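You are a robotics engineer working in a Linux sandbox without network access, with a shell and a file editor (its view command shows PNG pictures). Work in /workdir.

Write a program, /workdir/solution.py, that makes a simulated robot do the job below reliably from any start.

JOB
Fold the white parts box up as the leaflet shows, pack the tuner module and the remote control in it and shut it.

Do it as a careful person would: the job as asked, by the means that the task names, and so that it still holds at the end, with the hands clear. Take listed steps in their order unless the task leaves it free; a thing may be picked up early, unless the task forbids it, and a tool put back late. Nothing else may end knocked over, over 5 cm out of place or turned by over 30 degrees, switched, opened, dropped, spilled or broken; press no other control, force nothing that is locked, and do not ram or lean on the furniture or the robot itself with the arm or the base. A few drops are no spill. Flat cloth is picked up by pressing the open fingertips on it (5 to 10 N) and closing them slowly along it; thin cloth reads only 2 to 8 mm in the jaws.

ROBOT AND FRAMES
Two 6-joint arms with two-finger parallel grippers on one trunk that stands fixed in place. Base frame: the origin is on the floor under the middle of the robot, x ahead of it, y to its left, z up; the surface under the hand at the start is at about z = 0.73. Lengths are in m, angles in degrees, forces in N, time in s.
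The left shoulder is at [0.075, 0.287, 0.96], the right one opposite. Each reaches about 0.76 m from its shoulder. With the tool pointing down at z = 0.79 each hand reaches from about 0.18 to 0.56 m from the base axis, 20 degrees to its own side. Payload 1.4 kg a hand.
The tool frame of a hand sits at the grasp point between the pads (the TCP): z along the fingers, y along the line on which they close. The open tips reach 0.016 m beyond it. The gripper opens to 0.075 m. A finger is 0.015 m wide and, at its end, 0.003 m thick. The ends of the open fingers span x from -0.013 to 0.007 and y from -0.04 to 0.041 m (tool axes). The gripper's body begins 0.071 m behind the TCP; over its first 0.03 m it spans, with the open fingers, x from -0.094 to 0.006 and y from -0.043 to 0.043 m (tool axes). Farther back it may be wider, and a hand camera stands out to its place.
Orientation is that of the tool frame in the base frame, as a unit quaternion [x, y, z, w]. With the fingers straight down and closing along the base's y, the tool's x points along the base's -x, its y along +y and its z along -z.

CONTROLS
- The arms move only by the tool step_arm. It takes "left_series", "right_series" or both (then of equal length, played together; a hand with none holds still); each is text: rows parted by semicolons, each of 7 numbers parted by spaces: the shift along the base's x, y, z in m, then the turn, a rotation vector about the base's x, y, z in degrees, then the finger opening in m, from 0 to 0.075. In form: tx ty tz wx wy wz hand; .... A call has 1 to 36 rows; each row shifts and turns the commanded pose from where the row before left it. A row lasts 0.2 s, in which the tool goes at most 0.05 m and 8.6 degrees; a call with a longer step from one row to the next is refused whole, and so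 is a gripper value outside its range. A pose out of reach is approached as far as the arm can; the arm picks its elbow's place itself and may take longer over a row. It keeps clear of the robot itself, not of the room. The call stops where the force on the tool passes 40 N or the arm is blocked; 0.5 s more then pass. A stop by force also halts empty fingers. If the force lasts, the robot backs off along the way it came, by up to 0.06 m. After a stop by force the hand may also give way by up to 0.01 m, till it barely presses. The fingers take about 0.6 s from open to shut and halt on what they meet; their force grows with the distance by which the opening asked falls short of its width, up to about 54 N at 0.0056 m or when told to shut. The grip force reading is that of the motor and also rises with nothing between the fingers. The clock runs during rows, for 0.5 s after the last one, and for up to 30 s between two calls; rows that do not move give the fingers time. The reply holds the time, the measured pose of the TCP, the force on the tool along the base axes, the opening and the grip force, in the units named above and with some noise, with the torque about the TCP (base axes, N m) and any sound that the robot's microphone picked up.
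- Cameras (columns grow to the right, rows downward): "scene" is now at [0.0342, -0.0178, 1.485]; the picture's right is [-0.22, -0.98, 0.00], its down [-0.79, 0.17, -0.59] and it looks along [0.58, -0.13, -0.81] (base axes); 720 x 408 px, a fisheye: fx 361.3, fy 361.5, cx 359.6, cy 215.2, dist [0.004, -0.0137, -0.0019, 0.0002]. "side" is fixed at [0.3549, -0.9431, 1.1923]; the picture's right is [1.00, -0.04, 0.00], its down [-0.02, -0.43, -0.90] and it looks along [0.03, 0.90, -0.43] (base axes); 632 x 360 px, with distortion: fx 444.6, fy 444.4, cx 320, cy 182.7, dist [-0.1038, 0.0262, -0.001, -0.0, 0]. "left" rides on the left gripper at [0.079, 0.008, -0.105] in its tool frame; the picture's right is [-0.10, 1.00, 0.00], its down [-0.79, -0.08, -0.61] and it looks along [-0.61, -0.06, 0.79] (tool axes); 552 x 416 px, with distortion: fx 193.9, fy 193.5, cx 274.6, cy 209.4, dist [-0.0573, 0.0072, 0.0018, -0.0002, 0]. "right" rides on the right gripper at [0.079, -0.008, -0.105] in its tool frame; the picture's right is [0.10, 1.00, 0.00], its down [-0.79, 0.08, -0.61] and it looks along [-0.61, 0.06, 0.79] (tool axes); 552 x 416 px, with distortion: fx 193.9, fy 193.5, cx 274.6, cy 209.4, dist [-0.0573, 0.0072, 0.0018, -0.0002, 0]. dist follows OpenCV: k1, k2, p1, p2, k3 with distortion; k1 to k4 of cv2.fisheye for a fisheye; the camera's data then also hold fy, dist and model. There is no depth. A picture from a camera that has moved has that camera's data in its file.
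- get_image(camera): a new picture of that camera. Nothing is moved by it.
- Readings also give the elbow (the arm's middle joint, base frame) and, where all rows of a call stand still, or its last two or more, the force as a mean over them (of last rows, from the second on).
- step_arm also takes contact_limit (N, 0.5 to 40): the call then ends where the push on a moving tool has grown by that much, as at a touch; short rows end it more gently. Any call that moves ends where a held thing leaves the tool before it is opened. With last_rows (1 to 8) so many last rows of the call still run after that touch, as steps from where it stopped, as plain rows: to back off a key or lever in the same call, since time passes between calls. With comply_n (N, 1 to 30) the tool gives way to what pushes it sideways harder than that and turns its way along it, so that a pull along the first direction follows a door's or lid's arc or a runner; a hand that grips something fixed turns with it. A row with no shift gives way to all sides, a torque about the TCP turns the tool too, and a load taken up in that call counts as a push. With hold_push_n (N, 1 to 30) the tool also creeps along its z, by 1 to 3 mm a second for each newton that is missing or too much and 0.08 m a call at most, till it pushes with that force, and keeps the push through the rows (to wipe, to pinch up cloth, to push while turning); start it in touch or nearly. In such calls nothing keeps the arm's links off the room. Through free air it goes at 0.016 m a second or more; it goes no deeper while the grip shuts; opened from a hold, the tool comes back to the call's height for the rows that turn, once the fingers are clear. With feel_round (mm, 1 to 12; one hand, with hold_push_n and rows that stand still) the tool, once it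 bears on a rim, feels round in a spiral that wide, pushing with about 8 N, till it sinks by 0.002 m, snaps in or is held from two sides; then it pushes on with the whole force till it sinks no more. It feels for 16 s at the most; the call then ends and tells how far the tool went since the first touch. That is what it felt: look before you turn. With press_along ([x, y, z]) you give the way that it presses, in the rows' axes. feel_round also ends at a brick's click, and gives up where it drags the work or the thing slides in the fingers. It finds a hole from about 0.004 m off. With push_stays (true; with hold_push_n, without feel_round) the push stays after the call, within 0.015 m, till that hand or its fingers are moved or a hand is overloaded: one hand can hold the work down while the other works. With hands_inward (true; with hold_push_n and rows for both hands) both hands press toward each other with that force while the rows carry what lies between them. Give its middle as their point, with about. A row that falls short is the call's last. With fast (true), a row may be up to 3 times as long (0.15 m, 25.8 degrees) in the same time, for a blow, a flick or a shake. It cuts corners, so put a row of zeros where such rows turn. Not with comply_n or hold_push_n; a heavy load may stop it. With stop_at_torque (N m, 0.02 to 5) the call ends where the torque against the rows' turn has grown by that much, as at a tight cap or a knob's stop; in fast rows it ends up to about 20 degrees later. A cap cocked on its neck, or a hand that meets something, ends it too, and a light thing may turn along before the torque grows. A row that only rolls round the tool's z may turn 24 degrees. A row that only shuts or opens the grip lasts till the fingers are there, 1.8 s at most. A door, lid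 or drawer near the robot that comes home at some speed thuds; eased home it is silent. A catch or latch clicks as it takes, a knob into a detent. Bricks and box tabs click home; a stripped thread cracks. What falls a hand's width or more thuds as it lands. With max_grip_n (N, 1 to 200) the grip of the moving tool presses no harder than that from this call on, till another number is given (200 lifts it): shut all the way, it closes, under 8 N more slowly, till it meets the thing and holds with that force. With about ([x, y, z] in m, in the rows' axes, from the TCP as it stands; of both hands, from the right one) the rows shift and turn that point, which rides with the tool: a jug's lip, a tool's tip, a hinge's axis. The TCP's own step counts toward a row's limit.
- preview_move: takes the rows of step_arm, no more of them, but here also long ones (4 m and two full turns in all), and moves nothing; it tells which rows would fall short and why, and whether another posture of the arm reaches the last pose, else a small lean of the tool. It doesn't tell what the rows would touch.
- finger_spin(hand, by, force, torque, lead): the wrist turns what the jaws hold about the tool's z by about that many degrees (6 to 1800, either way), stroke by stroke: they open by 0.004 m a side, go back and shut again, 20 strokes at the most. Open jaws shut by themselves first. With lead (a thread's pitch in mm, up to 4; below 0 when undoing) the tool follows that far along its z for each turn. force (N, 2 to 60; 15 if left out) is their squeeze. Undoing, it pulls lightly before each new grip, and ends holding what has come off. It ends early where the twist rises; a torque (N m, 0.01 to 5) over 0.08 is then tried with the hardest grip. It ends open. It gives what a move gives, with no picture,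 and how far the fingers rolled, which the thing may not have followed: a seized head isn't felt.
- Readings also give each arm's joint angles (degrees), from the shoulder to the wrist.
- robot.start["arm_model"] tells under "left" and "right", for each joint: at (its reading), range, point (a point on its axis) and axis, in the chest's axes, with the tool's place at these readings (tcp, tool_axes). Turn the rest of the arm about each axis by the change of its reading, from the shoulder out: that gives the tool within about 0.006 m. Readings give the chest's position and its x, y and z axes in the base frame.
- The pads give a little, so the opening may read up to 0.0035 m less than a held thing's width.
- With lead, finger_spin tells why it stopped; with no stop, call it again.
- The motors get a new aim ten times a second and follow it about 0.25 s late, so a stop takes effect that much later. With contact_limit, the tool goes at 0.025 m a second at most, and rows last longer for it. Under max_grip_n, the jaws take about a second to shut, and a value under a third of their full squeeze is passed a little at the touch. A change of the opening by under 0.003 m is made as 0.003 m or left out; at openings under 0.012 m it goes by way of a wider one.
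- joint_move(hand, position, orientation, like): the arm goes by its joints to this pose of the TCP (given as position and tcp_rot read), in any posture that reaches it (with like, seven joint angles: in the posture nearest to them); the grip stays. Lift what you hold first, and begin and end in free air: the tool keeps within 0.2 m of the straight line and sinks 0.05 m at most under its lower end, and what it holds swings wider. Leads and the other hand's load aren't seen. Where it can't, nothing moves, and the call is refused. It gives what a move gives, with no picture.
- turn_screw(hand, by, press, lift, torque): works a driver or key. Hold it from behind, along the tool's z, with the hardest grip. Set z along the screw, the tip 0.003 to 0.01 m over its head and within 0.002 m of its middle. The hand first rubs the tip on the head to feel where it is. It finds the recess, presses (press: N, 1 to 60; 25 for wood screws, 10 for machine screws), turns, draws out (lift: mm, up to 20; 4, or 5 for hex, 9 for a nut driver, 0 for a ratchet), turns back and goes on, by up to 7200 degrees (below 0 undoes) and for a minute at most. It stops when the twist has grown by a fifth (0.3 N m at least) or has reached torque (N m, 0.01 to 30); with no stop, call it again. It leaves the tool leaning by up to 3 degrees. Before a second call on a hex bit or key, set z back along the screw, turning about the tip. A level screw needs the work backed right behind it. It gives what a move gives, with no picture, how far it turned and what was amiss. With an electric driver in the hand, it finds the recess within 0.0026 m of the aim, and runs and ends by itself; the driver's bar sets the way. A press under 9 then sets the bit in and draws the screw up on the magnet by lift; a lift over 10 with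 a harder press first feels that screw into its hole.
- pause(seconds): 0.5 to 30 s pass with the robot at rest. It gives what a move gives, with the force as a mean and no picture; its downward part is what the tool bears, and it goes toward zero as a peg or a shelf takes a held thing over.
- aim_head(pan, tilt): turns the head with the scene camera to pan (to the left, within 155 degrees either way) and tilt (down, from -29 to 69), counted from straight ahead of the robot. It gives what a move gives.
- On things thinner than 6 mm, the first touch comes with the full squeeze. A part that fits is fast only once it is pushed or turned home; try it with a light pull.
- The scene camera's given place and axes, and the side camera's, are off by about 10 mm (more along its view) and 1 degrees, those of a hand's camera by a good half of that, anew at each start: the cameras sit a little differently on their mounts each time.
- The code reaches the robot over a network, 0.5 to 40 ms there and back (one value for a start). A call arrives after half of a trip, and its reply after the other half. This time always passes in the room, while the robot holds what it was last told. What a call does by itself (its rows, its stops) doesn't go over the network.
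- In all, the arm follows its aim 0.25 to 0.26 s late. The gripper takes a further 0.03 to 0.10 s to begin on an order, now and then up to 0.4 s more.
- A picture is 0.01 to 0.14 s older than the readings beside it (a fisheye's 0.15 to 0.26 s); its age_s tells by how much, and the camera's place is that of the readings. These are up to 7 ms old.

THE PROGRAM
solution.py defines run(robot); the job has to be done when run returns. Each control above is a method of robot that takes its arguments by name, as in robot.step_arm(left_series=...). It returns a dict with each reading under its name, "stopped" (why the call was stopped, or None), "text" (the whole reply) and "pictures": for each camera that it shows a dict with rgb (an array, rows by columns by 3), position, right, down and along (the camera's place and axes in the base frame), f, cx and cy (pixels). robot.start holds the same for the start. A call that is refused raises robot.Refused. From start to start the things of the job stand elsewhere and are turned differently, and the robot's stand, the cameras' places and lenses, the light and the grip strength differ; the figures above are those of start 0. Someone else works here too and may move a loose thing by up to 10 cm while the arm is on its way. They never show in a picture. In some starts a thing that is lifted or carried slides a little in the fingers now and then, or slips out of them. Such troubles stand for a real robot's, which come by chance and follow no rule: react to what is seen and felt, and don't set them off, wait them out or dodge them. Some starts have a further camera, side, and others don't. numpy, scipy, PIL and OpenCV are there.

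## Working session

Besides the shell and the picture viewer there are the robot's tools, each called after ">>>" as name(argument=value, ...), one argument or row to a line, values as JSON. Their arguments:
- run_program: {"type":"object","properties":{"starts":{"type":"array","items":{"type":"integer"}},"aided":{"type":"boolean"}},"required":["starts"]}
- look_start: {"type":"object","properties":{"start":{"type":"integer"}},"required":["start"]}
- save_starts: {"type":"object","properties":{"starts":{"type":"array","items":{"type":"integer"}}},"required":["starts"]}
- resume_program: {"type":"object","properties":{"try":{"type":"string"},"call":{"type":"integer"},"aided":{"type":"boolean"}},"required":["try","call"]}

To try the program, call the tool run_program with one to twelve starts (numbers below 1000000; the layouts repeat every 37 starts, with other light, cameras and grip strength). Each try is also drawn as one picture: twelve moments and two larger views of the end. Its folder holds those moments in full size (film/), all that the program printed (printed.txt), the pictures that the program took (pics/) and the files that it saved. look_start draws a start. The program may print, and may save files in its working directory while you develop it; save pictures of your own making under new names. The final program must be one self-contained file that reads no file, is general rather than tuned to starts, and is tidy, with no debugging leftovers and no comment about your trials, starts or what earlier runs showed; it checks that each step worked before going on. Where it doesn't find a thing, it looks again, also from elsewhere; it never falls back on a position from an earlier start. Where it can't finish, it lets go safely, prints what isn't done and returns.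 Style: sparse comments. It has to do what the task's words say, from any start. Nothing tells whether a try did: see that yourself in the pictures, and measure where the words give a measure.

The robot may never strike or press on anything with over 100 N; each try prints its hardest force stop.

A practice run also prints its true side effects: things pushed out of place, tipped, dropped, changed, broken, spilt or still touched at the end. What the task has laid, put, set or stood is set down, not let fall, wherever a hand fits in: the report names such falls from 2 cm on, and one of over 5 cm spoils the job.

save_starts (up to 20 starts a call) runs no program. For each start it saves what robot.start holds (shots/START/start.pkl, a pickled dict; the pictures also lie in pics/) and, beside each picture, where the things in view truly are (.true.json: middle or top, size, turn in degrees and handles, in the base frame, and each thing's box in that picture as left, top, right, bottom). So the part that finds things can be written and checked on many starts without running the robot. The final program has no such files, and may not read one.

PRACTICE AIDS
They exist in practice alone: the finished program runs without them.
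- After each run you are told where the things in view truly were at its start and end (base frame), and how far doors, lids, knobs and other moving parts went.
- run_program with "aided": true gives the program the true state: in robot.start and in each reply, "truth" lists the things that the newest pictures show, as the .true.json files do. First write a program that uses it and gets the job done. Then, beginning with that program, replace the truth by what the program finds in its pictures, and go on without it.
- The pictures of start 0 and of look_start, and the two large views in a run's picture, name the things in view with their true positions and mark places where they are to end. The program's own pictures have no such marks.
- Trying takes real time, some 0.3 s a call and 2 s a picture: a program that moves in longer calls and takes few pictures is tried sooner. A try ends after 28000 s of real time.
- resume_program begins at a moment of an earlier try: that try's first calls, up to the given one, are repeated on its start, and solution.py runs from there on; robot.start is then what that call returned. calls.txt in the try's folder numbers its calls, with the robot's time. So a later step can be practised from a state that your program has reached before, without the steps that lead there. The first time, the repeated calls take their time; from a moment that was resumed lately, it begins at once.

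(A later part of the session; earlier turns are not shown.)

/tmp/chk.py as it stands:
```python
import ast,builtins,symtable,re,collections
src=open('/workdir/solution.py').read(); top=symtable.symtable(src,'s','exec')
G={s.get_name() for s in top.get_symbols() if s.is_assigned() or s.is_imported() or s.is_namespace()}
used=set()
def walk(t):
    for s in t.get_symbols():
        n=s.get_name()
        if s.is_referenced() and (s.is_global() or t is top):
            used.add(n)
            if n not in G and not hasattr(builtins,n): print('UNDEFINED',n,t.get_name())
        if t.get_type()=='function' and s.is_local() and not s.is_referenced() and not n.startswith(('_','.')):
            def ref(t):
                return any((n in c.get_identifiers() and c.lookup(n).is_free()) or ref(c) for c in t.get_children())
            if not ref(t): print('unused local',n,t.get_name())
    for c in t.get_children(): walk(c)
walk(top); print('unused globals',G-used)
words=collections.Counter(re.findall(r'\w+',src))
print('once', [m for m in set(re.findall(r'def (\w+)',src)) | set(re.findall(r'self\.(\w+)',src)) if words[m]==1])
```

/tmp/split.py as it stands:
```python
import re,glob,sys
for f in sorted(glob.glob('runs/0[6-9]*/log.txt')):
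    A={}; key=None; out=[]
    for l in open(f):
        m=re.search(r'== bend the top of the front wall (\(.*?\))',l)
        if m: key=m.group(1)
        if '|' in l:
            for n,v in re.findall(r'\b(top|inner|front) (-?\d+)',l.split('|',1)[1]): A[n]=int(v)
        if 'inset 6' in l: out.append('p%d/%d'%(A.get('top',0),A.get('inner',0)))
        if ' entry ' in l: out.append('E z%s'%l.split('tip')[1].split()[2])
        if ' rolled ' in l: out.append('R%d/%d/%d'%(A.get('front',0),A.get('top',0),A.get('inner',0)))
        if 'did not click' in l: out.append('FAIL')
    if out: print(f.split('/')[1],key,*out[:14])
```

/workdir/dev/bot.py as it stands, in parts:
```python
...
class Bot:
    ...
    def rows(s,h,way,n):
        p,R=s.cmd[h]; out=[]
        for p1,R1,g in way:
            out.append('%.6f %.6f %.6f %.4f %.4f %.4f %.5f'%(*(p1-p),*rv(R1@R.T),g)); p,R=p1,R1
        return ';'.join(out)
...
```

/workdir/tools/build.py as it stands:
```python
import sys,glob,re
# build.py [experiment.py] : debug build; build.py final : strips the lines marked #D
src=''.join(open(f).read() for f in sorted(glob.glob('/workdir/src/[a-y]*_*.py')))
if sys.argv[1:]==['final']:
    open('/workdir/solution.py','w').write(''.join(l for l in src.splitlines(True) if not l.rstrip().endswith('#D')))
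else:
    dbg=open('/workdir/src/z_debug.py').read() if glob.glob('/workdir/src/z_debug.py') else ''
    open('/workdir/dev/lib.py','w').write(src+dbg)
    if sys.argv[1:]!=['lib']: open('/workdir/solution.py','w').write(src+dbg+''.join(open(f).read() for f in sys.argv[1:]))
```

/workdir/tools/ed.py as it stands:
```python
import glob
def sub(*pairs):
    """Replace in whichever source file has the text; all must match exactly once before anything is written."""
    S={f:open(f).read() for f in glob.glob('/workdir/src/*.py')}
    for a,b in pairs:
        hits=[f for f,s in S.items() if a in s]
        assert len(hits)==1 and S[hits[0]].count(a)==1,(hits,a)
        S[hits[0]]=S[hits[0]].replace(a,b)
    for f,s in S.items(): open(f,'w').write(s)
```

```bash
cd /workdir && for d in runs/088_*; do echo $d; grep -E "GRIP|bite|peak|pinch|believed|STOP|==" $d/log.txt $d/printed.txt -h 2>/dev/null | awk '!s[$0]++' | cut -c1-170; done
```

```text
runs/088_start183
GRIP 9
7 == bend the top of the front wall (right, -15, -1, 0) 1.10 at 478 -43 12 |
   bite 0.5 -0.1 g 67.6 10.0
   peak 17.5 14.4 g 58.1 4.0
20 pinch from -0 inset 6 top 30 end 66 wait 12.0 | r tip -17 -126 75 err -2 -2 -0 F 0 -0 2 g 74.9 | top 3
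   bite 3.7 1.3 g 65.7 12.9
   peak 19.4 18.1 g 57.4 10.2
32 pinch from 4 inset 6 top 35 end 65 wait 11.6 | r tip -17 -125 71 err -2 -0 -4 F -0 -1 5 g 74.9 | inner 6
believed 10.2 4.1 6.2
runs/088_start185
GRIP 7
7 == bend the top of the front wall (left, 0, 1, 12) 1.16 at 464 -10 152 |
   bite 0.5 -0.1 g 67.6 10.4
   peak 14.2 13.8 g 63.6 6.7
20 pinch from -0 inset 6 top 30 end 66 wait 12.0 | l tip 1 -126 74 err 1 -2 -1 F 1 -0 4 g 75.0 | top 6 | box moved 1 3 0 tilt 0
   bite 5.9 -1.4 g 65.4 7.8
   peak 24.9 13.8 g 61.5 5.6
32 pinch from 5 inset 6 top 35 end 65 wait 11.3 | l tip 2 -124 69 err 2 -0 -6 F 0 -1 4 g 75.0 | top 9
   bite 9.2 -1.1 g 65.9 0.0
   peak 26.6 12.2 g 58.8 7.0
43 pinch from 8 inset 6 top 39 end 65 wait 5.0 | l tip 2 -125 70 err 2 -2 -5 F 0 -0 4 g 74.8 |
   bite 8.9 -1.0 g 64.7 9.3
   peak 24.6 10.1 g 60.5 5.8
55 pinch from 8 inset 6 top 38 end 65 wait 5.9 | l tip -0 -127 71 err -0 -3 -4 F -0 0 1 g 75.0 | top 11 | box moved 1 3 1 tilt 0
believed 11.1 11.3 -1.0
runs/088_start216
GRIP 7
7 == bend the top of the front wall (left, 0, -1, 0) 1.20 at 361 182 356 |
   bite 0.5 -0.0 g 65.9 12.4
   peak 19.0 14.5 g 63.70000000000001 3.3
20 pinch from -0 inset 6 top 30 end 66 wait 12.0 | l tip -1 -123 73 err -1 1 -2 F 0 -1 3 g 74.5 | top 6
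   bite 5.6 -1.3 g 67.0 13.9
   peak 19.6 11.4 g 65.10000000000001 3.8
32 pinch from 4 inset 6 top 35 end 65 wait 11.6 | l tip 0 -124 73 err 0 0 -2 F 0 -0 3 g 75.1 | top 9 | box moved 0 -3 0 tilt 0
   bite 8.9 -0.9 g 66.7 4.9
   peak 23.8 10.3 g 59.4 2.5
44 pinch from 8 inset 6 top 39 end 65 wait 5.5 | l tip 1 -122 73 err 1 1 -2 F 0 -1 4 g 74.5 | | box moved 1 4 0 tilt 0
believed 9.8 9.3 -0.6
runs/088_start220
GRIP 7
7 == bend the top of the front wall (right, -15, -1, 0) 0.98 at 484 -45 11 |
   bite 0.5 -0.1 g 66.1 11.3
   peak 14.1 13.2 g 65.0 4.1
20 pinch from -0 inset 6 top 30 end 66 wait 12.0 | r tip -18 -125 70 err -3 -1 -5 F -0 -1 5 g 74.9 | top 4 | box moved -1 3 0 tilt 0
   bite 3.9 -1.3 g 67.1 10.8
   peak 16.6 11.0 g 63.2 6.6
32 pinch from 2 inset 6 top 32 end 66 wait 12.0 | r tip -17 -126 71 err -2 -2 -4 F -0 -0 4 g 74.7 | top 7
   bite 6.7 -1.3 g 65.3 11.7
   peak 23.5 13.8 g 58.3 3.0
44 pinch from 5 inset 6 top 36 end 65 wait 9.9 | r tip -16 -124 74 err -1 -0 -1 F -0 -1 3 g 75.1 | | box moved -1 -3 0 tilt 0
   bite 7.3 -1.4 g 65.0 10.9
   peak 21.8 10.0 g 60.5 5.5
56 pinch from 6 inset 6 top 36 end 65 wait 9.0 | r tip -18 -125 74 err -3 -1 -1 F 0 -0 3 g 75.1 |
   bite 7.3 -1.4 g 65.5 11.0
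   peak 22.2 10.2 g 61.199999999999996 6.3
68 pinch from 6 inset 6 top 37 end 65 wait 8.8 | r tip -16 -126 73 err -1 -2 -2 F 0 -0 2 g 75.1 | top 9 | box moved 0 -3 0 tilt 0
   bite 8.6 -0.9 g 66.1 0.4
   peak 26.0 11.2 g 58.5 2.9
79 pinch from 8 inset 6 top 39 end 65 wait 5.2 | r tip -16 -126 73 err -1 -2 -2 F 0 -0 2 g 74.5 |
   bite 8.7 -0.8 g 67.9 13.5
   peak 23.6 9.5 g 61.6 5.7
91 pinch from 8 inset 6 top 39 end 65 wait 5.6 | r tip -15 -126 71 err -0 -2 -4 F -0 -0 3 g 74.9 | | box moved -2 4 -1 tilt 0
STOPPED the top bends no further
believed 7.7 8.7 -1.0
runs/088_start72
GRIP 9
7 == bend the top of the front wall (right, -15, -1, 0) 1.14 at 477 -44 11 |
   bite 0.6 -0.1 g 67.3 10.8
   peak 18.2 14.0 g 58.3 3.0
20 pinch from -0 inset 6 top 30 end 66 wait 12.0 | r tip -17 -125 72 err -2 -1 -3 F -0 -1 4 g 75.0 | top 4
   bite 4.3 -1.4 g 65.8 9.9
   peak 16.1 10.1 g 59.4 4.0
32 pinch from 2 inset 6 top 33 end 66 wait 12.0 | r tip -17 -126 72 err -2 -1 -3 F 0 -0 3 g 75.0 | inner 4
   bite 4.5 4.1 g 65.8 0.1
   peak 20.5 18.2 g 60.1 2.8
44 pinch from 8 inset 6 top 39 end 65 wait 5.5 | r tip -16 -125 71 err -1 -1 -4 F 0 -0 3 g 75.0 | top 6
believed 12.0 6.2 5.1
runs/088_start77
GRIP 9
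7 == bend the top of the front wall (left, 0, 1, 0) 1.20 at 407 118 176 |
   bite 0.6 -0.0 g 68.0 14.0
   peak 20.4 15.2 g 65.3 7.0
20 pinch from 0 inset 6 top 30 end 66 wait 12.0 | l tip 0 -124 75 err 0 -0 -0 F -1 -0 3 g 74.9 | inner 2 top 6
   bite 6.5 2.2 g 65.3 0.0
   peak 23.5 16.7 g 62.0 6.8
31 pinch from 9 inset 6 top 39 end 65 wait 4.2 | l tip 0 -124 74 err 0 -0 -1 F -1 -1 4 g 74.9 |
believed 11.7 8.0 3.4
runs/088_start89
GRIP 7
7 == bend the top of the front wall (left, 0, 1, 12) 1.10 at 519 53 168 |
   bite 0.6 0.0 g 68.0 10.9
   peak 14.3 14.4 g 64.0 7.8
20 pinch from 0 inset 6 top 30 end 66 wait 12.0 | l tip 1 -124 73 err 1 -0 -2 F -0 -0 3 g 74.9 | top 6 inner 3
   bite 6.0 2.8 g 66.0 2.1
   peak 22.0 17.1 g 59.1 6.7
31 pinch from 9 inset 6 top 39 end 65 wait 4.6 | l tip 3 -124 72 err 3 -0 -3 F -0 -1 3 g 74.9 |
believed 11.8 7.2 4.0
```

```bash
cd /workdir && python /tmp/split.py | grep -E "R[0-9]" | cut -c1-170 | tail -70
```

```text
061_start37 (left, 0, 1, 25) p6/0 p9/0 p12/0 p12/0 E z6 R88/77/85
061_start41 (right, 0, -1, 25) p6/-2 p9/-2 p11/-2 p11/-2 p11/-2 p11/-2 p11/-2 E z6 R89/96/64
061_start55 (left, 0, 1, 25) p6/2 p9/4 E z4 R89/97/64
061_start71 (right, 0, -1, 25) p6/-2 p9/-2 p11/-2 p11/-2 E z6 R89/96/64
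063_start37 (left, 0, 1, 25) p6/-2 p9/-2 p11/-2 p11/-2 E z6 R89/96/66
063_start49 (left, 0, 1, 25) p5/4 p7/7 E z6 R89/97/64
063_start50 (left, 15, 1, 12) p6/-2 p9/-2 p11/-2 p11/-2 E z6 R89/96/65
063_start55 (left, 0, 1, 25) p6/3 p8/6 E z6 R89/97/64
063_start63 (left, 0, 1, 25) p6/4 p7/4 E z6 R89/96/65
063_start68 (left, 0, -1, 25) p3/0 p6/2 p9/2 E z6 R89/96/64
063_start71 (right, 0, -1, 25) p6/0 p9/0 p11/0 p11/0 E z6 R89/94/68
064_start47 (left, 0, 1, 25) p5/4 p5/6 E z5 R0/14/6 FAIL E z62 R0/14/6 FAIL E z56 R0/14/6 FAIL E z47 R0/14/6 FAIL
065_start75 (left, 0, 1, 25) p6/2 p8/4 E z6 R89/97/64
065_start77 (left, 0, 1, 25) p3/7 p3/10 E z5 R89/59/106 FAIL E z62 R88/48/106 FAIL E z66 R69/31/88 FAIL E z68 R64/35/85 FAIL
065_start79 (left, 0, 1, 25) p5/4 p7/7 E z6 R90/38/115 FAIL E z60 R75/36/79 FAIL E z67 R69/32/87 FAIL E z68 R68/33/85 FAIL
065_start80 (left, 0, 1, 25) p6/3 p8/3 E z8 R89/96/64
065_start81 (left, 0, 1, 25) p6/0 p9/0 p11/0 p11/0 p11/0 E z6 R89/96/64
065_start82 (left, 15, 1, 12) p6/0 p10/0 p10/0 E z6 R89/42/112 FAIL E z68 R65/37/82 FAIL E z68 R52/37/83 FAIL E z69 R64/36/82
065_start84 (left, 0, 1, 25) p4/4 p5/8 E z7 R89/96/66
065_start88 (right, 0, -1, 25) p6/2 p9/4 E z6 R89/97/64
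065_start89 (left, 0, 1, 25) p3/6 p3/6 p3/10 E z5 R90/39/123 FAIL E z59 R65/21/64 FAIL E z71 R15/20/19 FAIL E z53 R23/50/114
075_start114 (left, 0, 1, 25) p4/6 p4/8 E z4 R89/97/64
075_start116 (left, 0, 1, 25) p5/4 p5/4 p5/6 E z5 R89/97/64
075_start119 (left, 15, 1, 12) p5/2 p8/4 E z6 R89/97/64
075_start120 (left, 0, 1, 25) p4/5 p4/7 E z6 R89/97/64
076_start127 (left, 0, 1, 25) p6/2 p8/4 E z7 R89/97/64
076_start128 (left, 0, 1, 25) p5/2 p8/4 E z6 R89/96/64
076_start131 (left, 0, 1, 25) p6/0 p9/0 p11/0 p11/0 p11/0 p11/0 E z7 R89/94/68
076_start132 (left, 0, 1, 25) p5/4 p6/7 E z6 R89/96/65
076_start133 (left, 0, 1, 25) p6/-2 p8/-2 p10/-2 p10/-2 p12/-2 E z6 R89/96/64
076_start135 (left, 0, 1, 25) p5/4 p8/6 E z6 R89/96/65
076_start136 (right, 0, -1, 25) p6/0 p9/0 p11/0 p11/0 E z6 R89/95/66
076_start139 (right, 0, -1, 25) p6/-2 p8/-2 p11/-2 p11/-2 E z6 R89/97/64
076_start140 (left, 0, 1, 25) p5/4 p8/6 E z9 R89/96/64
076_start141 (left, 0, 1, 25) p3/6 p5/9 E z6 R89/96/65
076_start143 (left, 0, 1, 25) p5/4 p7/6 E z5 R89/97/64
080_start181 (left, 0, -1, 25) p5/0 p8/4 E z7 R89/97/64
080_start183 (right, -15, -1, 12) p7/0 p8/0 p11/0 p11/0 p11/0 p11/0 E z7 R0/11/0 FAIL
083_start185 (left, 0, 1, 25) p4/5 p4/8 E z6 R89/95/66
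083_start198 (left, 15, 1, 12) p2/0 p6/2 p6/7 E z6 R89/96/65
083_start199 (right, 0, -1, 25) p4/2 p7/4 p7/4 E z5 R89/96/65
083_start200 (left, 0, 1, 25) p3/6 p3/8 E z5 R89/97/64
083_start203 (left, 0, 1, 25) p4/3 p7/6 E z5 R89/96/64
083_start208 (right, 0, -1, 25) p4/4 p6/7 E z5 R89/95/66
083_start211 (left, 0, 1, 25) p3/4 p3/7 E z6 R89/96/65
083_start212 (right, 0, -1, 25) p4/3 p7/6 E z5 R89/96/65
083_start216 (right, 0, -1, 25) p0/0 p0/0 p0/0 p4/3 p5/6 E z4 R89/97/64
083_start218 (left, 0, -1, 25) p4/2 p6/6 E z5 R89/96/64
083_start219 (right, 0, -1, 25) p2/0 p5/5 p5/5 E z6 R89/96/64
083_start220 (right, -15, -1, 12) p0/7 p0/11 E z8 R0/0/11 FAIL E z6 R90/38/124 FAIL E z66 R63/36/83 FAIL E z66 R60/36/83 FAIL
085_start220 None E z1 R90/40/124 FAIL
```

```bash
cd /workdir && cat src/k_job.py
```

```text
# ---------------------------------------------------------------- the job

TRIES = 7


class Step:
    """Its planner and its moves, the angles that it usually leaves, the least sum of these that will do,
    the margin that it should have, and the step on which it builds."""

    def __init__(self, name, planner, moves, subject=(), usual=None, least=0, need=0.35, basis=None):
        self.name, self.planner, self.moves, self.subject = name, planner, moves, subject
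        self.usual, self.least, self.need, self.basis = usual or {}, least, need, basis

    def plan(self, rig, box):
        return self.planner(rig, box, *self.subject)

    def progress(self, rig):
        return sum(rig.box.angles[name] for name in self.usual)

    def done(self, rig):
        return self.progress(rig) >= self.least if self.usual else self.subject[0].packed


def stages(first, things):
    """The leaflet's steps, in groups that can be done with the box at one place."""
    def raising_steps(name, usual, least):
        bend = Step(f'bend up the {name}', plan_fold, fold, [name], {name: 62}, 50)
        return [bend, Step(f'crease the {name}', plan_press, press_over, [name], {name: usual}, least, basis=bend)]
    second = other(first)
    ears = [Step(f'fold in the {ear}', plan_ear, fold_ear, [ear], {ear: 90}, EARS[ear.split()[1]][0] - 2)
            for side in (first, second) for ear in family(side + ' side')[1:]]
    top = Step('bend the top of the front wall', plan_fold, fold, ['top'], {'top': 8, 'inner': 8}, 8)
    roll = Step('roll the front wall over the ears', plan_roll, roll_front, (), {'front': 90, 'top': 82, 'inner': 98}, 255, basis=top)
    return [raising_steps(first + ' side', 87, 77),
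            [*raising_steps(second + ' side', 87, 77), *ears, top, roll],
            [*raising_steps(first + ' wing', 100, 88), *raising_steps(second + ' wing', 100, 88),
             Step('bend up the flap', plan_fold, fold, ['flap'], {'flap': 45}, 38)],
            [Step('lift the lid', plan_lift, lift_lid, (), {'back': 16, 'lid': 15}, 20, 0.3),
             Step('raise the back wall', plan_raise, raise_back, (), {'back': 46}, 34, 0.12)],
            [*(Step(f'pack the {thing.name}', plan_put, pack, [thing]) for thing in things),
             Step('shut the lid', plan_lid, shut_lid, (), {'back': 88, 'lid': 92}, 174)]]


def find_box(rig, efforts):
    for pan in (0, 15, -15):
        rig.stand_back(pan)
        shot = rig.shot('scene')
        if rig.glance(shot, efforts, least=0.5):
            return shot
    raise Trouble('the box was not found')


def survey(rig, things):
    shot = find_box(rig, ANYWHERE)
    rig.park()
    for hand in HANDS:
        rig.glance(rig.shot(hand), least=0.55)
    rig.table = Table(rig.belief.camera(*shot[:3]), rig.box, shot[3])
    rig.belief.table = rig.table.edge, rig.table.foot
    note(rig, None, 'table', rig.belief.table)  #D
    for thing in things:
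        if not sight(rig, thing, shot, vec(450, 0, TABLE), 680):
            locate(rig, thing)
        rig.table.single_out(thing)


def let_go(rig):
    """Sets down what is carried, takes the load off both hands and draws them clear, the holding one last."""
    if rig.carrying:
        (hand, way), rig.carrying = rig.carrying, None
        if rig.arms[hand].width > 12:
            rig.travel({hand: way.moved(Z * 30)})
            set_down(rig, hand, way, OPEN)
    for hand in sorted(HANDS, key=lambda hand: -rig.arms[hand].way.force[2]):
        arm = rig.arms[hand]
        here = arm.here().at(TIP).but(opening=min(arm.width + 20, OPEN) if arm.width > 1.5 else 0.0)
        for away in (-here.R[:, 2] * 80, Z * 80, Z * 30) if here.p[2] < rig.box.cloud()[:, 2].max() + 70 else ():
            try:
                rig.play({hand: [here] * 3 + through(here, here.moved(Z * 5), here.moved(Z * 5 + away))}, max_grip_n=200)
                break
            except Trouble:
                here = arm.here().at(TIP)
        rig.rest(hand)
    rig.park()


def recover(rig, step):
    """Lets go, and sees afresh how things stand."""
    let_go(rig)
    # Ears are left to the hands' cameras, as the head's sees them edge on.
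    for name in step.usual:
        rig.belief.expect(name, rig.box.angles[name], 5 if 'ear' in name else 25)
    *view, balls = find_box(rig, FAR)
    for name in step.usual:
        rig.belief.expect(name, rig.box.angles[name], 12 if 'ear' in name else 7)
    for thing in () if step.usual else step.subject:
        thing.packed = thing.lifted and thing.lies_in(rig.belief.camera(*view), rig.box, balls)
        if not thing.packed:
            locate(rig, thing)


def perform(rig, steps, eager):
    """Does the first of these steps, with other postures where it fails."""
    step, tried = steps[0], set()
    for k in range(TRIES + 1):
        try:
            if k:
                recover(rig, step)
            if tried and step.done(rig):
                return
            if k < TRIES:
                if step.basis and step.progress(rig) < 0.8 * step.basis.least:
                    perform(rig, [step.basis, *steps], False)
                rig.failed = tried
                options = arrange(rig, steps, eager)
                tried.add((options[0].hand, options[0].key))
                step.moves(rig, *step.subject, *options)
                if step.done(rig):
                    return
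                raise Trouble('it does not look done')
        except (Trouble, ValueError) as trouble:
            print(f'Trying again to {step.name}: {trouble}.')
    raise Trouble(f'it failed to {step.name}')


def run(robot):
    rig, left = Rig(robot), ['the whole job']
    rig = begin(robot)  #D
    things = [Thing('tuner module', 70, False, -17), Thing('remote control', 120, True, 33)]
    try:
        survey(rig, things)
        first = max(HANDS, key=lambda side: plan_fold(rig, rig.box, side + ' side')[1].worth)
        rig.first, rig.things = first, things  #D
        groups = stages(first, things)
        left = [step.name for group in groups for step in group]
        for group in groups:
            for k in range(len(group)):
                perform(rig, group[k:], k == 0 and group is not groups[0])
                left.pop(0)
        rig.park()
        print('The box is folded, packed and shut.')
    except (Trouble, ValueError) as trouble:
        print(f'Stopped, as {trouble}. Not done: {", ".join(left)}.')
        try:
            let_go(rig)
        except Trouble as trouble:
            print(f'The hands may not be clear: {trouble}.')
    note(rig, None, 'END', {short(n): v for n, v in D.angles.items()}, 'real %.0f cpu %.0f' % (time.time() - D.t0, time.process_time()))  #D
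```

```bash
cd /workdir && PYTHONPATH=tools python - <<'E'
from ed import sub
sub(("""        rows, grip = rows[:1], 8
        grip = getattr(D, 'grip', 8)  #D
""", """        rows, grip = rows[:1], 7 if angle < 4.5 else 9
"""),
("{'top': 8, 'inner': 8}, 8)", "{'top': 8, 'inner': 8}, 7)"))
E
python tools/build.py final && python /tmp/chk.py; wc solution.py; grep -n "def pinch(" -A62 solution.py; cp solution.py /tmp/solution_089.py; rm -rf /tmp/src_089; cp -r src /tmp/src_089
```

```text
unused local z hand_shape
unused local r hand_shape
unused local k sample_blank
unused local out sample_blank
unused local self shadow
unused local without shadow
unused local corners fit_mount
unused local spread fit_mount
unused local k genexpr
unused local some without
unused local reached attempt
unused local name blockers
unused local rig holders
unused local box holders
unused local card holders
unused local push holders
unused local states plan_roll
unused local card plan_roll
unused local count between
unused local rig plan_put
unused local states plan_raise
unused local rig plan_lid
unused local box plan_lid
unused local states plan_lid
unused local hand plan_lid
unused local box standing_sides
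unused local spot drag
unused globals {'child', 'run'}
once []
  2149  13882 103955 solution.py
1160:def pinch(rig, hand, name, key, aim, most):
1161-    """Pins the parent panel with one finger and bends the panel up with the other."""
1162-    box, edge = rig.box, EDGES[name]
1163-    angle, width = angle_of(box, name), edge.width
1164-    inset = inset_for(edge, angle)
1165-
1166-    def way(*state, **more):
1167-        return pinching(box, edge, key, inset, *state, **more)
1168-
1169-    def opening(lean, angle):
1170-        if angle < 90 + lean:
1171-            return inset * cos(lean) + width * cos(angle - lean) + 1.5
1172-        return (inset * sin(angle) + CARD) / sin(angle - lean)
1173-
1174-    def carried(lean):
1175-        """The panel's angle while its edge sticks to the outer pad."""
1176-        return lean + np.degrees(np.arcsin(min((width * sin(angle) + inset * sin(lean)) / width, 1))) - 0.001
1177-
1178-    first, torque = (-2.5, -500) if angle < 8 else (0, 0)
1179-    slides = carried(most) > most + 50
1180-    if slides:
1181-        top = min(aim / KEPT[1], 90 + most + np.degrees(np.arcsin(inset * cos(most) / width)), 165)
1182-        end = opening(most, top)
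1183-    else:
1184-        top, end = carried(most), opening(most, carried(most)) - 4
1185-    wait = dwell(angle, top, aim) if most < LEAN else 0
1186-    bite = 7 if angle < 8 else 5
1187-    rows = [way(first, height=z) for z in (5, 3, 2)]
1188-    rows += [way(first, OPEN, 22 * t, torque * t) for t in np.linspace(0.2, 1, 5)]
1189-    grip = 16 if angle < 25 else 13
1190-    rig.play({hand: rows}, max_grip_n=grip)
1191-    rows = [way(first, opening(0, carried(0)), 22, torque, squeeze=bite)] * 4
1192-    if name == 'top':
1193-        # A hard squeeze in the lift would break the inner crease, which would then take the whole roll.
1194-        rig.attempt({hand: rows})
1195-        rows, grip = rows[:1], 7 if angle < 4.5 else 9
1196-    for lean in np.linspace(first, most, int((most - first) / 7) + 2)[1:]:
1197-        span = max(opening(lean, carried(lean)), end)
1198-        squeeze = min(bite + 2, span - end + 5 * (not slides)) + 3 * (name == 'top')
1199-        rows.append(way(lean, span, 20, 250, squeeze=squeeze))
1200-    if slides:
1201-        rows += [way(most, g, 20, 250, squeeze=min(bite, g - end)) for g in np.linspace(span, end, 8)[1:]]
1202-    rows += [rows[-1]] * (1 + int(wait * 5))
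1203-    back = [(most, end + 10, 16), (most, end + 22, 13), (most - 7, end + 35, 11), (most - 14, end + 48, 9), (most - 21, OPEN, 7)]
1204-    rows += [way(lean, min(g, OPEN), push) for lean, g, push in back]
1205-    rows += through(rows[-1], way(12, OPEN, 3), way(5, height=6))
1206-    if rig.attempt({hand: rows}, max_grip_n=grip)[0]:
1207-        here = rig.arms[hand].way.at(rows[0].tip * (1, rig.arms[hand].width / rows[0].opening, 1))
1208-        rig.play({hand: [here.but(opening=g, tip=here.tip * (1, g / here.opening, 1))
1209-                         for g in np.linspace(here.opening + 10, OPEN, 4)]})
1210-    rig.go(hand, way(height=14), way(height=70), way(height=75).moved(box.way(*edge.out) * -40 * (top > 110)), max_grip_n=200)
1211-    expect_fold(rig, name, min(max(min(top - 17, top * KEPT[0]), angle) + wait * (top - angle) * CREEP, aim), 12)
1212-
1213-
1214-def fold(rig, name, worker):
1215-    """Bends a panel, pinch by pinch, till it stays at its least angle."""
1216-    edge, hand, key, (least, aim) = EDGES[name], worker.hand, worker.key, BENDS[name.split()[-1]]
1217-
1218-    def hover(height):
1219-        return pinching(rig.box, edge, key, inset_for(edge, angle_of(rig.box, name)), height=height)
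1220-    rig.park(other(hand))
1221-    rig.approach(hand, hover(75))
1222-    angles = [-9, -9, -9]
```

>>> run_program(
  starts=[222,226,229,232,235,238,241,244,247,250,255,257],
)

```text
start 222: the program ran to its end; ended at 1007 s after 515 calls; force stops 1, the hardest at 40 N; side effects: none; picture: runs/089_start222/film.png
truly, at the start (base frame, m): white parts box middle [0.469, -0.008, 0.731], turned 152.0 degrees; tuner module middle [0.459, 0.279, 0.738], turned -118.0 degrees; white parts box inside top [0.468, -0.009, 0.733], turned 152.0 degrees; remote control middle [0.363, -0.421, 0.738], turned -89.0 degrees; white parts box lid middle [0.378, -0.182, 0.731], turned to 0.0 degrees (shut 90.0, open 0.0); white parts box right side middle [0.357, 0.05, 0.731], turned to -0.0 degrees (shut 90.0, open 0.0); white parts box lid flap middle [0.336, -0.262, 0.731], turned to -0.0 degrees (shut 90.0, open 0.0); white parts box right front ear middle [0.403, 0.137, 0.731], turned to -0.0 degrees (shut 90.0, open 0.0); white parts box right lid wing middle [0.275, -0.132, 0.731], turned to 0.0 degrees (shut 90.0, open 0.0); white parts box back wall middle [0.422, -0.097, 0.731], turned to -0.0 degrees (shut 90.0, open 0.0); white parts box left lid wing middle [0.477, -0.237, 0.731], turned to 0.0 degrees (shut 90.0, open 0.0); white parts box right back ear middle [0.312, -0.036, 0.731], turned to 0.0 degrees (shut 90.0, open 0.0); white parts box left back ear middle [0.535, -0.152, 0.731], turned to 0.0 degrees (shut 90.0, open 0.0); white parts box front wall middle [0.515, 0.082, 0.731], turned to -0.0 degrees (shut 90.0, open 0.0); white parts box wall top middle [0.53, 0.11, 0.731], turned to -0.0 degrees (shut 90.0, open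 0.0); white parts box inner wall middle [0.545, 0.139, 0.731], turned to -0.0 degrees (shut 90.0, open 0.0)
truly, at the end (base frame, m): white parts box middle [0.403, 0.0, 0.731], turned 178.0 degrees; tuner module middle [0.393, 0.018, 0.741], turned -92.0 degrees; white parts box inside top [0.403, -0.001, 0.733], turned 178.0 degrees; remote control middle [0.4, -0.035, 0.741], turned -92.0 degrees; green magnet ring middle [0.338, -0.586, 0.745], turned -78.0 degrees; white parts box right front ear middle [0.338, 0.071, 0.761], turned to 89.6 degrees (shut 90.0, open 0.0); white parts box right back ear middle [0.334, -0.065, 0.761], turned to 90.7 degrees (shut 90.0, open 0.0); white parts box wall top middle [0.405, 0.069, 0.79], turned to 79.7 degrees (shut 90.0, open 0.0); white parts box back wall middle [0.401, -0.072, 0.761], turned to 88.0 degrees (shut 90.0, open 0.0); white parts box front wall middle [0.405, 0.072, 0.761], turned to 89.6 degrees (shut 90.0, open 0.0); spacer ring middle [0.438, -0.585, 0.745], turned -90.0 degrees; white parts box inner wall middle [0.405, 0.065, 0.762], turned to 99.5 degrees (shut 90.0, open 0.0); white parts box lid flap middle [0.405, 0.061, 0.761], turned to 86.3 degrees (shut 90.0, open 0.0); white parts box left back ear middle [0.468, -0.069, 0.761], turned to 90.9 degrees (shut 90.0, open 0.0); white parts box left front ear middle [0.473, 0.067, 0.761], turned to 89.6 degrees (shut 90.0, open 0.0); blue magnet ring middle [0.338, -0.652, 0.745], turned -78.0 degrees
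truly, parts that move: white parts box lid turns from 90 (shut) to 0 (open) degrees: 0 at the start, -0.2 to 93.6 on the way, 93.6 at the end; white parts box right side turns from 90 (shut) to 0 (open) degrees: -0 at the start, -0 to 152.9 on the way, 89.8 at the end; white parts box lid flap turns from 90 (shut) to 0 (open) degrees: -0 at the start, -0 to 110.1 on the way, 86.3 at the end; white parts box right front ear turns from 90 (shut) to 0 (open) degrees: -0 at the start, -51.7 to 143.3 on the way, 89.6 at the end; white parts box right lid wing turns from 90 (shut) to 0 (open) degrees: 0 at the start, 0 to 167.8 on the way, 99.4 at the end; white parts box back wall turns from 90 (shut) to 0 (open) degrees: -0 at the start, -1.3 to 90.6 on the way, 88 at the end; white parts box left lid wing turns from 90 (shut) to 0 (open) degrees: 0 at the start, 0 to 167.7 on the way, 96.3 at the end; white parts box right back ear turns from 90 (shut) to 0 (open) degrees: 0 at the start, -51.6 to 162.6 on the way, 90.7 at the end
Trying again to roll the front wall over the ears: a move was cut short: stopped in row 1 (left hand): the force on the tool passed its limit at 40 N (the readings are from after the stop); the commanded pose is now the measured one.
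Trying again to crease the right wing: it does not look done.
The box is folded, packed and shut.

start 226: the program ran to its end; ended at 1081 s after 548 calls; force stops 0; side effects: none; picture: runs/089_start226/film.png
truly, at the start (base frame, m): white parts box middle [0.436, 0.011, 0.731], turned -7.0 degrees; tuner module middle [0.457, 0.448, 0.738], turned 76.0 degrees; white parts box inside top [0.436, 0.013, 0.733], turned -7.0 degrees; remote control middle [0.334, -0.262, 0.738], turned -118.0 degrees; white parts box left front ear middle [0.299, -0.07, 0.731], turned to -0.0 degrees (shut 90.0, open 0.0); white parts box wall top middle [0.419, -0.121, 0.731], turned to -0.0 degrees (shut 90.0, open 0.0); white parts box front wall middle [0.423, -0.089, 0.731], turned to -0.0 degrees (shut 90.0, open 0.0); white parts box inner wall middle [0.415, -0.152, 0.731], turned to -0.0 degrees (shut 90.0, open 0.0); white parts box left side middle [0.311, 0.027, 0.731], turned to 0.0 degrees (shut 90.0, open 0.0); white parts box left back ear middle [0.324, 0.124, 0.731], turned to 0.0 degrees (shut 90.0, open 0.0); white parts box left lid wing middle [0.348, 0.223, 0.731], turned to 0.0 degrees (shut 90.0, open 0.0); white parts box back wall middle [0.449, 0.111, 0.731], turned to -0.0 degrees (shut 90.0, open 0.0); white parts box right front ear middle [0.548, -0.101, 0.731], turned to -0.0 degrees (shut 90.0, open 0.0); white parts box lid middle [0.461, 0.206, 0.731], turned to -0.0 degrees (shut 90.0, open 0.0); white parts box right side middle [0.561, -0.005, 0.731], turned to -0.0 degrees (shut 90.0, open 0.0); white parts box lid flap middle [0.472, 0.296, 0.731], turned to -0.0 degrees (shut 90.0, open 0.0)
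truly, at the end (base frame, m): white parts box middle [0.403, -0.004, 0.731], turned 2.0 degrees; tuner module middle [0.397, -0.027, 0.741], turned 89.0 degrees; white parts box inside top [0.403, -0.003, 0.733], turned 2.0 degrees; remote control middle [0.403, 0.027, 0.741], turned -88.0 degrees; green magnet ring middle [0.338, -0.436, 0.745], turned -78.0 degrees; blue magnet ring middle [0.338, -0.502, 0.745], turned -78.0 degrees; spacer ring middle [0.438, -0.435, 0.745], turned -90.0 degrees; red magnet ring middle [0.433, -0.5, 0.745], turned -105.0 degrees; ring board middle [0.388, -0.535, 0.737], turned -90.0 degrees; spacer ring middle [0.343, -0.569, 0.745], turned -90.0 degrees; white parts box left front ear middle [0.338, -0.075, 0.761], turned to 89.6 degrees (shut 90.0, open 0.0); white parts box wall top middle [0.405, -0.073, 0.79], turned to 80.5 degrees (shut 90.0, open 0.0); green magnet ring middle [0.433, -0.568, 0.745], turned -105.0 degrees; white parts box left back ear middle [0.333, 0.061, 0.761], turned to 90.9 degrees (shut 90.0, open 0.0); white parts box front wall middle [0.405, -0.076, 0.761], turned to 89.6 degrees (shut 90.0, open 0.0); white parts box inner wall middle [0.405, -0.069, 0.762], turned to 98.7 degrees (shut 90.0, open 0.0)
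truly, parts that move: white parts box left front ear turns from 90 (shut) to 0 (open) degrees: -0 at the start, -23.9 to 147.1 on the way, 89.6 at the end; white parts box wall top turns from 90 (shut) to 0 (open) degrees: -0 at the start, -0.1 to 96.7 on the way, 80.5 at the end; white parts box front wall turns from 90 (shut) to 0 (open) degrees: -0 at the start, -0.2 to 89.9 on the way, 89.6 at the end; white parts box inner wall turns from 90 (shut) to 0 (open) degrees: -0 at the start, -1.5 to 109.2 on the way, 98.7 at the end; white parts box left side turns from 90 (shut) to 0 (open) degrees: 0 at the start, 0 to 146.5 on the way, 89.6 at the end; white parts box left back ear turns from 90 (shut) to 0 (open) degrees: 0 at the start, -24.1 to 162.4 on the way, 90.9 at the end; white parts box left lid wing turns from 90 (shut) to 0 (open) degrees: 0 at the start, 0 to 168.1 on the way, 99.7 at the end; white parts box back wall turns from 90 (shut) to 0 (open) degrees: -0 at the start, -1.3 to 90.6 on the way, 88 at the end
The box is folded, packed and shut.

start 229: the program ran to its end; ended at 1052 s after 525 calls; force stops 3, the hardest at 40 N; side effects: none; picture: runs/089_start229/film.png
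truly, at the start (base frame, m): white parts box middle [0.389, 0.016, 0.731], turned 176.0 degrees; tuner module middle [0.52, 0.301, 0.738], turned 4.0 degrees; white parts box inside top [0.389, 0.014, 0.733], turned 176.0 degrees; remote control middle [0.381, -0.438, 0.738], turned 114.0 degrees; green magnet ring middle [0.288, -0.586, 0.745], turned -78.0 degrees; spacer ring middle [0.388, -0.585, 0.745], turned -90.0 degrees; white parts box right front ear middle [0.271, 0.122, 0.731], turned to -0.0 degrees (shut 90.0, open 0.0); white parts box front wall middle [0.396, 0.116, 0.731], turned to -0.0 degrees (shut 90.0, open 0.0); blue magnet ring middle [0.288, -0.652, 0.745], turned -78.0 degrees; white parts box wall top middle [0.398, 0.149, 0.731], turned to -0.0 degrees (shut 90.0, open 0.0); white parts box right side middle [0.263, 0.025, 0.731], turned to -0.0 degrees (shut 90.0, open 0.0); red magnet ring middle [0.383, -0.65, 0.745], turned -105.0 degrees; white parts box inner wall middle [0.401, 0.181, 0.731], turned to -0.0 degrees (shut 90.0, open 0.0); ring board middle [0.338, -0.685, 0.737], turned -90.0 degrees; spacer ring middle [0.293, -0.719, 0.745], turned -90.0 degrees; green magnet ring middle [0.383, -0.718, 0.745], turned -105.0 degrees
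truly, at the end (base frame, m): white parts box middle [0.386, 0.019, 0.731], turned 174.0 degrees; tuner module middle [0.386, 0.038, 0.741], turned 83.0 degrees; white parts box inside top [0.386, 0.017, 0.733], turned 174.0 degrees; remote control middle [0.381, -0.017, 0.741], turned 85.0 degrees; white parts box wall top middle [0.393, 0.087, 0.79], turned to 79.8 degrees (shut 90.0, open 0.0); green magnet ring middle [0.288, -0.586, 0.745], turned -78.0 degrees; white parts box front wall middle [0.393, 0.09, 0.761], turned to 89.6 degrees (shut 90.0, open 0.0); white parts box inner wall middle [0.393, 0.083, 0.762], turned to 99.4 degrees (shut 90.0, open 0.0); spacer ring middle [0.388, -0.585, 0.745], turned -90.0 degrees; white parts box lid flap middle [0.392, 0.079, 0.762], turned to 86.8 degrees (shut 90.0, open 0.0); white parts box back wall middle [0.379, -0.053, 0.761], turned to 88.2 degrees (shut 90.0, open 0.0); white parts box left front ear middle [0.46, 0.08, 0.761], turned to 89.6 degrees (shut 90.0, open 0.0); white parts box right side middle [0.29, 0.029, 0.761], turned to 89.7 degrees (shut 90.0, open 0.0); white parts box right lid wing middle [0.298, 0.024, 0.766], turned to 100.1 degrees (shut 90.0, open 0.0); white parts box left back ear middle [0.446, -0.054, 0.761], turned to 93.3 degrees (shut 90.0, open 0.0); blue magnet ring middle [0.288, -0.652, 0.745], turned -78.0 degrees
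truly, parts that move: white parts box right front ear turns from 90 (shut) to 0 (open) degrees: -0 at the start, -20.9 to 143.4 on the way, 89.6 at the end; white parts box front wall turns from 90 (shut) to 0 (open) degrees: -0 at the start, -0.2 to 89.9 on the way, 89.6 at the end; white parts box wall top turns from 90 (shut) to 0 (open) degrees: -0 at the start, -0.1 to 96.9 on the way, 79.8 at the end; white parts box right side turns from 90 (shut) to 0 (open) degrees: -0 at the start, -0 to 145.4 on the way, 89.7 at the end; white parts box inner wall turns from 90 (shut) to 0 (open) degrees: -0 at the start, -0 to 109.4 on the way, 99.4 at the end; white parts box lid flap turns from 90 (shut) to 0 (open) degrees: -0 at the start, -0 to 114.8 on the way, 86.8 at the end; white parts box right lid wing turns from 90 (shut) to 0 (open) degrees: 0 at the start, 0 to 168.6 on the way, 100.1 at the end; white parts box lid turns from 90 (shut) to 0 (open) degrees: -0 at the start, -0.2 to 93.1 on the way, 93.1 at the end
Trying again to fold in the right back ear: a move was cut short: stopped in row 9 (right hand): the force on the tool passed its limit at 40 N (the readings are from after the stop); the commanded pose is now the measured one.
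Trying again to roll the front wall over the ears: a move was cut short: stopped in row 1 (left hand): the force on the tool passed its limit at 40 N (the readings are from after the stop); the commanded pose is now the measured one.
Trying again to roll the front wall over the ears: a move was cut short: stopped in row 1 (left hand): the force on the tool passed its limit at 40 N (the readings are from after the stop); the commanded pose is now the measured one.
The box is folded, packed and shut.

start 232: the program ran to its end; ended at 1009 s after 506 calls; force stops 0; side effects: none; picture: runs/089_start232/film.png
truly, at the start (base frame, m): white parts box middle [0.457, 0.035, 0.731], turned 146.0 degrees; tuner module middle [0.327, 0.401, 0.738], turned 84.0 degrees; white parts box inside top [0.456, 0.033, 0.733], turned 146.0 degrees; remote control middle [0.605, -0.259, 0.738], turned -77.0 degrees; green magnet ring middle [0.288, -0.486, 0.745], turned -78.0 degrees; blue magnet ring middle [0.288, -0.552, 0.745], turned -78.0 degrees; spacer ring middle [0.388, -0.485, 0.745], turned -90.0 degrees; red magnet ring middle [0.383, -0.55, 0.745], turned -105.0 degrees; white parts box right side middle [0.353, 0.105, 0.731], turned to -0.0 degrees (shut 90.0, open 0.0); white parts box right front ear middle [0.408, 0.186, 0.731], turned to -0.0 degrees (shut 90.0, open 0.0); ring board middle [0.338, -0.585, 0.737], turned -90.0 degrees; spacer ring middle [0.293, -0.619, 0.745], turned -90.0 degrees; white parts box right back ear middle [0.298, 0.024, 0.731], turned to 0.0 degrees (shut 90.0, open 0.0); green magnet ring middle [0.383, -0.618, 0.745], turned -105.0 degrees; white parts box lid flap middle [0.295, -0.203, 0.731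], turned to -0.0 degrees (shut 90.0, open 0.0); red magnet ring middle [0.288, -0.686, 0.745], turned -78.0 degrees
truly, at the end (base frame, m): white parts box middle [0.399, 0.038, 0.731], turned -176.0 degrees; tuner module middle [0.396, 0.055, 0.741], turned 93.0 degrees; remote control middle [0.388, 0.001, 0.741], turned -86.0 degrees; green magnet ring middle [0.288, -0.486, 0.745], turned -78.0 degrees; spacer ring middle [0.388, -0.485, 0.745], turned -90.0 degrees; blue magnet ring middle [0.288, -0.552, 0.745], turned -78.0 degrees; white parts box wall top middle [0.394, 0.107, 0.79], turned to 80.0 degrees (shut 90.0, open 0.0); red magnet ring middle [0.383, -0.55, 0.745], turned -105.0 degrees; white parts box front wall middle [0.394, 0.11, 0.761], turned to 89.6 degrees (shut 90.0, open 0.0); white parts box inner wall middle [0.394, 0.103, 0.762], turned to 99.2 degrees (shut 90.0, open 0.0); white parts box lid flap middle [0.395, 0.098, 0.761], turned to 86.3 degrees (shut 90.0, open 0.0); ring board middle [0.338, -0.585, 0.737], turned -90.0 degrees; white parts box left front ear middle [0.461, 0.111, 0.761], turned to 89.6 degrees (shut 90.0, open 0.0); magnet carrier middle [0.528, -0.5, 0.751], turned -90.0 degrees; spacer ring middle [0.293, -0.619, 0.745], turned -90.0 degrees; green magnet ring middle [0.383, -0.618, 0.745], turned -105.0 degrees
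truly, parts that move: white parts box right side turns from 90 (shut) to 0 (open) degrees: -0 at the start, -0 to 151.9 on the way, 89.8 at the end; white parts box right front ear turns from 90 (shut) to 0 (open) degrees: -0 at the start, -48.4 to 146 on the way, 89.6 at the end; white parts box right back ear turns from 90 (shut) to 0 (open) degrees: 0 at the start, -48.3 to 162.3 on the way, 90.8 at the end; white parts box lid flap turns from 90 (shut) to 0 (open) degrees: -0 at the start, -0 to 109.2 on the way, 86.3 at the end; white parts box lid turns from 90 (shut) to 0 (open) degrees: -0 at the start, -0.2 to 93.6 on the way, 93.6 at the end; white parts box left lid wing turns from 90 (shut) to 0 (open) degrees: 0 at the start, 0 to 168.5 on the way, 99.8 at the end; white parts box right lid wing turns from 90 (shut) to 0 (open) degrees: 0 at the start, 0 to 166.9 on the way, 98.8 at the end; white parts box back wall turns from 90 (shut) to 0 (open) degrees: -0 at the start, -1.2 to 90.6 on the way, 88 at the end
The box is folded, packed and shut.

start 235: the program ran to its end; ended at 1227 s after 632 calls; force stops 1, the hardest at 40 N; side effects: none; picture: runs/089_start235/film.png
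truly, at the start (base frame, m): white parts box middle [0.508, 0.072, 0.731], turned 163.0 degrees; tuner module middle [0.555, 0.332, 0.738], turned -135.0 degrees; white parts box inside top [0.508, 0.071, 0.733], turned 163.0 degrees; remote control middle [0.612, -0.385, 0.738], turned 147.0 degrees; white parts box right front ear middle [0.418, 0.203, 0.731], turned to -0.0 degrees (shut 90.0, open 0.0); white parts box right side middle [0.388, 0.11, 0.731], turned to -0.0 degrees (shut 90.0, open 0.0); white parts box right lid wing middle [0.34, -0.084, 0.731], turned to 0.0 degrees (shut 90.0, open 0.0); white parts box right back ear middle [0.359, 0.017, 0.731], turned to 0.0 degrees (shut 90.0, open 0.0); white parts box lid middle [0.449, -0.115, 0.731], turned to -0.0 degrees (shut 90.0, open 0.0); white parts box lid flap middle [0.422, -0.202, 0.731], turned to -0.0 degrees (shut 90.0, open 0.0); white parts box front wall middle [0.538, 0.168, 0.731], turned to -0.0 degrees (shut 90.0, open 0.0); white parts box wall top middle [0.548, 0.199, 0.731], turned to -0.0 degrees (shut 90.0, open 0.0); white parts box inner wall middle [0.558, 0.23, 0.731], turned to -0.0 degrees (shut 90.0, open 0.0); white parts box back wall middle [0.478, -0.024, 0.731], turned to -0.0 degrees (shut 90.0, open 0.0); white parts box left lid wing middle [0.557, -0.152, 0.731], turned to 0.0 degrees (shut 90.0, open 0.0); white parts box left front ear middle [0.657, 0.128, 0.731], turned to -0.0 degrees (shut 90.0, open 0.0)
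truly, at the end (base frame, m): white parts box middle [0.446, -0.006, 0.731], turned 175.0 degrees; tuner module middle [0.438, 0.013, 0.741], turned -95.0 degrees; white parts box inside top [0.446, -0.007, 0.733], turned 175.0 degrees; remote control middle [0.44, -0.041, 0.741], turned 85.0 degrees; green magnet ring middle [0.438, -0.536, 0.745], turned -78.0 degrees; white parts box right back ear middle [0.373, -0.067, 0.761], turned to 92.3 degrees (shut 90.0, open 0.0); white parts box right front ear middle [0.385, 0.068, 0.761], turned to 89.6 degrees (shut 90.0, open 0.0); white parts box back wall middle [0.44, -0.078, 0.761], turned to 88.1 degrees (shut 90.0, open 0.0); white parts box wall top middle [0.452, 0.063, 0.79], turned to 80.6 degrees (shut 90.0, open 0.0); blue magnet ring middle [0.438, -0.602, 0.745], turned -78.0 degrees; white parts box front wall middle [0.453, 0.066, 0.761], turned to 89.6 degrees (shut 90.0, open 0.0); white parts box inner wall middle [0.452, 0.059, 0.762], turned to 98.6 degrees (shut 90.0, open 0.0); spacer ring middle [0.538, -0.535, 0.745], turned -90.0 degrees; white parts box lid flap middle [0.452, 0.054, 0.761], turned to 86.6 degrees (shut 90.0, open 0.0); white parts box left back ear middle [0.508, -0.078, 0.761], turned to 92.4 degrees (shut 90.0, open 0.0); white parts box right lid wing middle [0.358, -0.002, 0.766], turned to 100.0 degrees (shut 90.0, open 0.0)
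truly, parts that move: white parts box right front ear turns from 90 (shut) to 0 (open) degrees: -0 at the start, -26.4 to 144.7 on the way, 89.6 at the end; white parts box right side turns from 90 (shut) to 0 (open) degrees: -0 at the start, -0 to 147.3 on the way, 89.6 at the end; white parts box right lid wing turns from 90 (shut) to 0 (open) degrees: 0 at the start, -0.7 to 167.8 on the way, 100 at the end; white parts box right back ear turns from 90 (shut) to 0 (open) degrees: 0 at the start, -26.6 to 164.7 on the way, 92.3 at the end; white parts box lid turns from 90 (shut) to 0 (open) degrees: -0 at the start, -0.3 to 93.4 on the way, 93.4 at the end; white parts box lid flap turns from 90 (shut) to 0 (open) degrees: -0 at the start, -0 to 110.4 on the way, 86.6 at the end; white parts box front wall turns from 90 (shut) to 0 (open) degrees: -0 at the start, -0.2 to 89.8 on the way, 89.6 at the end; white parts box wall top turns from 90 (shut) to 0 (open) degrees: -0 at the start, -0 to 96.4 on the way, 80.6 at the end
Trying again to bend up the right wing: the right wing bends no further.
Trying again to crease the right wing: a move was cut short: out of reach.
Trying again to crease the right wing: a move was cut short: out of reach.
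The box is folded, packed and shut.

start 238: the program ran to its end; ended at 1093 s after 527 calls; force stops 0; side effects: none; picture: runs/089_start238/film.png
truly, at the start (base frame, m): white parts box middle [0.481, -0.044, 0.731], turned 176.0 degrees; tuner module middle [0.447, 0.284, 0.738], turned -138.0 degrees; white parts box inside top [0.481, -0.046, 0.733], turned 176.0 degrees; remote control middle [0.54, -0.418, 0.738], turned -130.0 degrees; white parts box right back ear middle [0.349, -0.132, 0.731], turned to 0.0 degrees (shut 90.0, open 0.0); white parts box right lid wing middle [0.353, -0.235, 0.731], turned to 0.0 degrees (shut 90.0, open 0.0); white parts box right front ear middle [0.364, 0.063, 0.731], turned to -0.0 degrees (shut 90.0, open 0.0); white parts box right side middle [0.356, -0.035, 0.731], turned to -0.0 degrees (shut 90.0, open 0.0); white parts box back wall middle [0.474, -0.145, 0.731], turned to -0.0 degrees (shut 90.0, open 0.0); white parts box lid middle [0.466, -0.24, 0.731], turned to -0.0 degrees (shut 90.0, open 0.0); white parts box front wall middle [0.489, 0.056, 0.731], turned to -0.0 degrees (shut 90.0, open 0.0); white parts box wall top middle [0.492, 0.088, 0.731], turned to -0.0 degrees (shut 90.0, open 0.0); white parts box inner wall middle [0.494, 0.12, 0.731], turned to -0.0 degrees (shut 90.0, open 0.0); white parts box lid flap middle [0.459, -0.331, 0.731], turned to -0.0 degrees (shut 90.0, open 0.0); white parts box left lid wing middle [0.58, -0.252, 0.731], turned to 0.0 degrees (shut 90.0, open 0.0); white parts box left back ear middle [0.599, -0.151, 0.731], turned to 0.0 degrees (shut 90.0, open 0.0)
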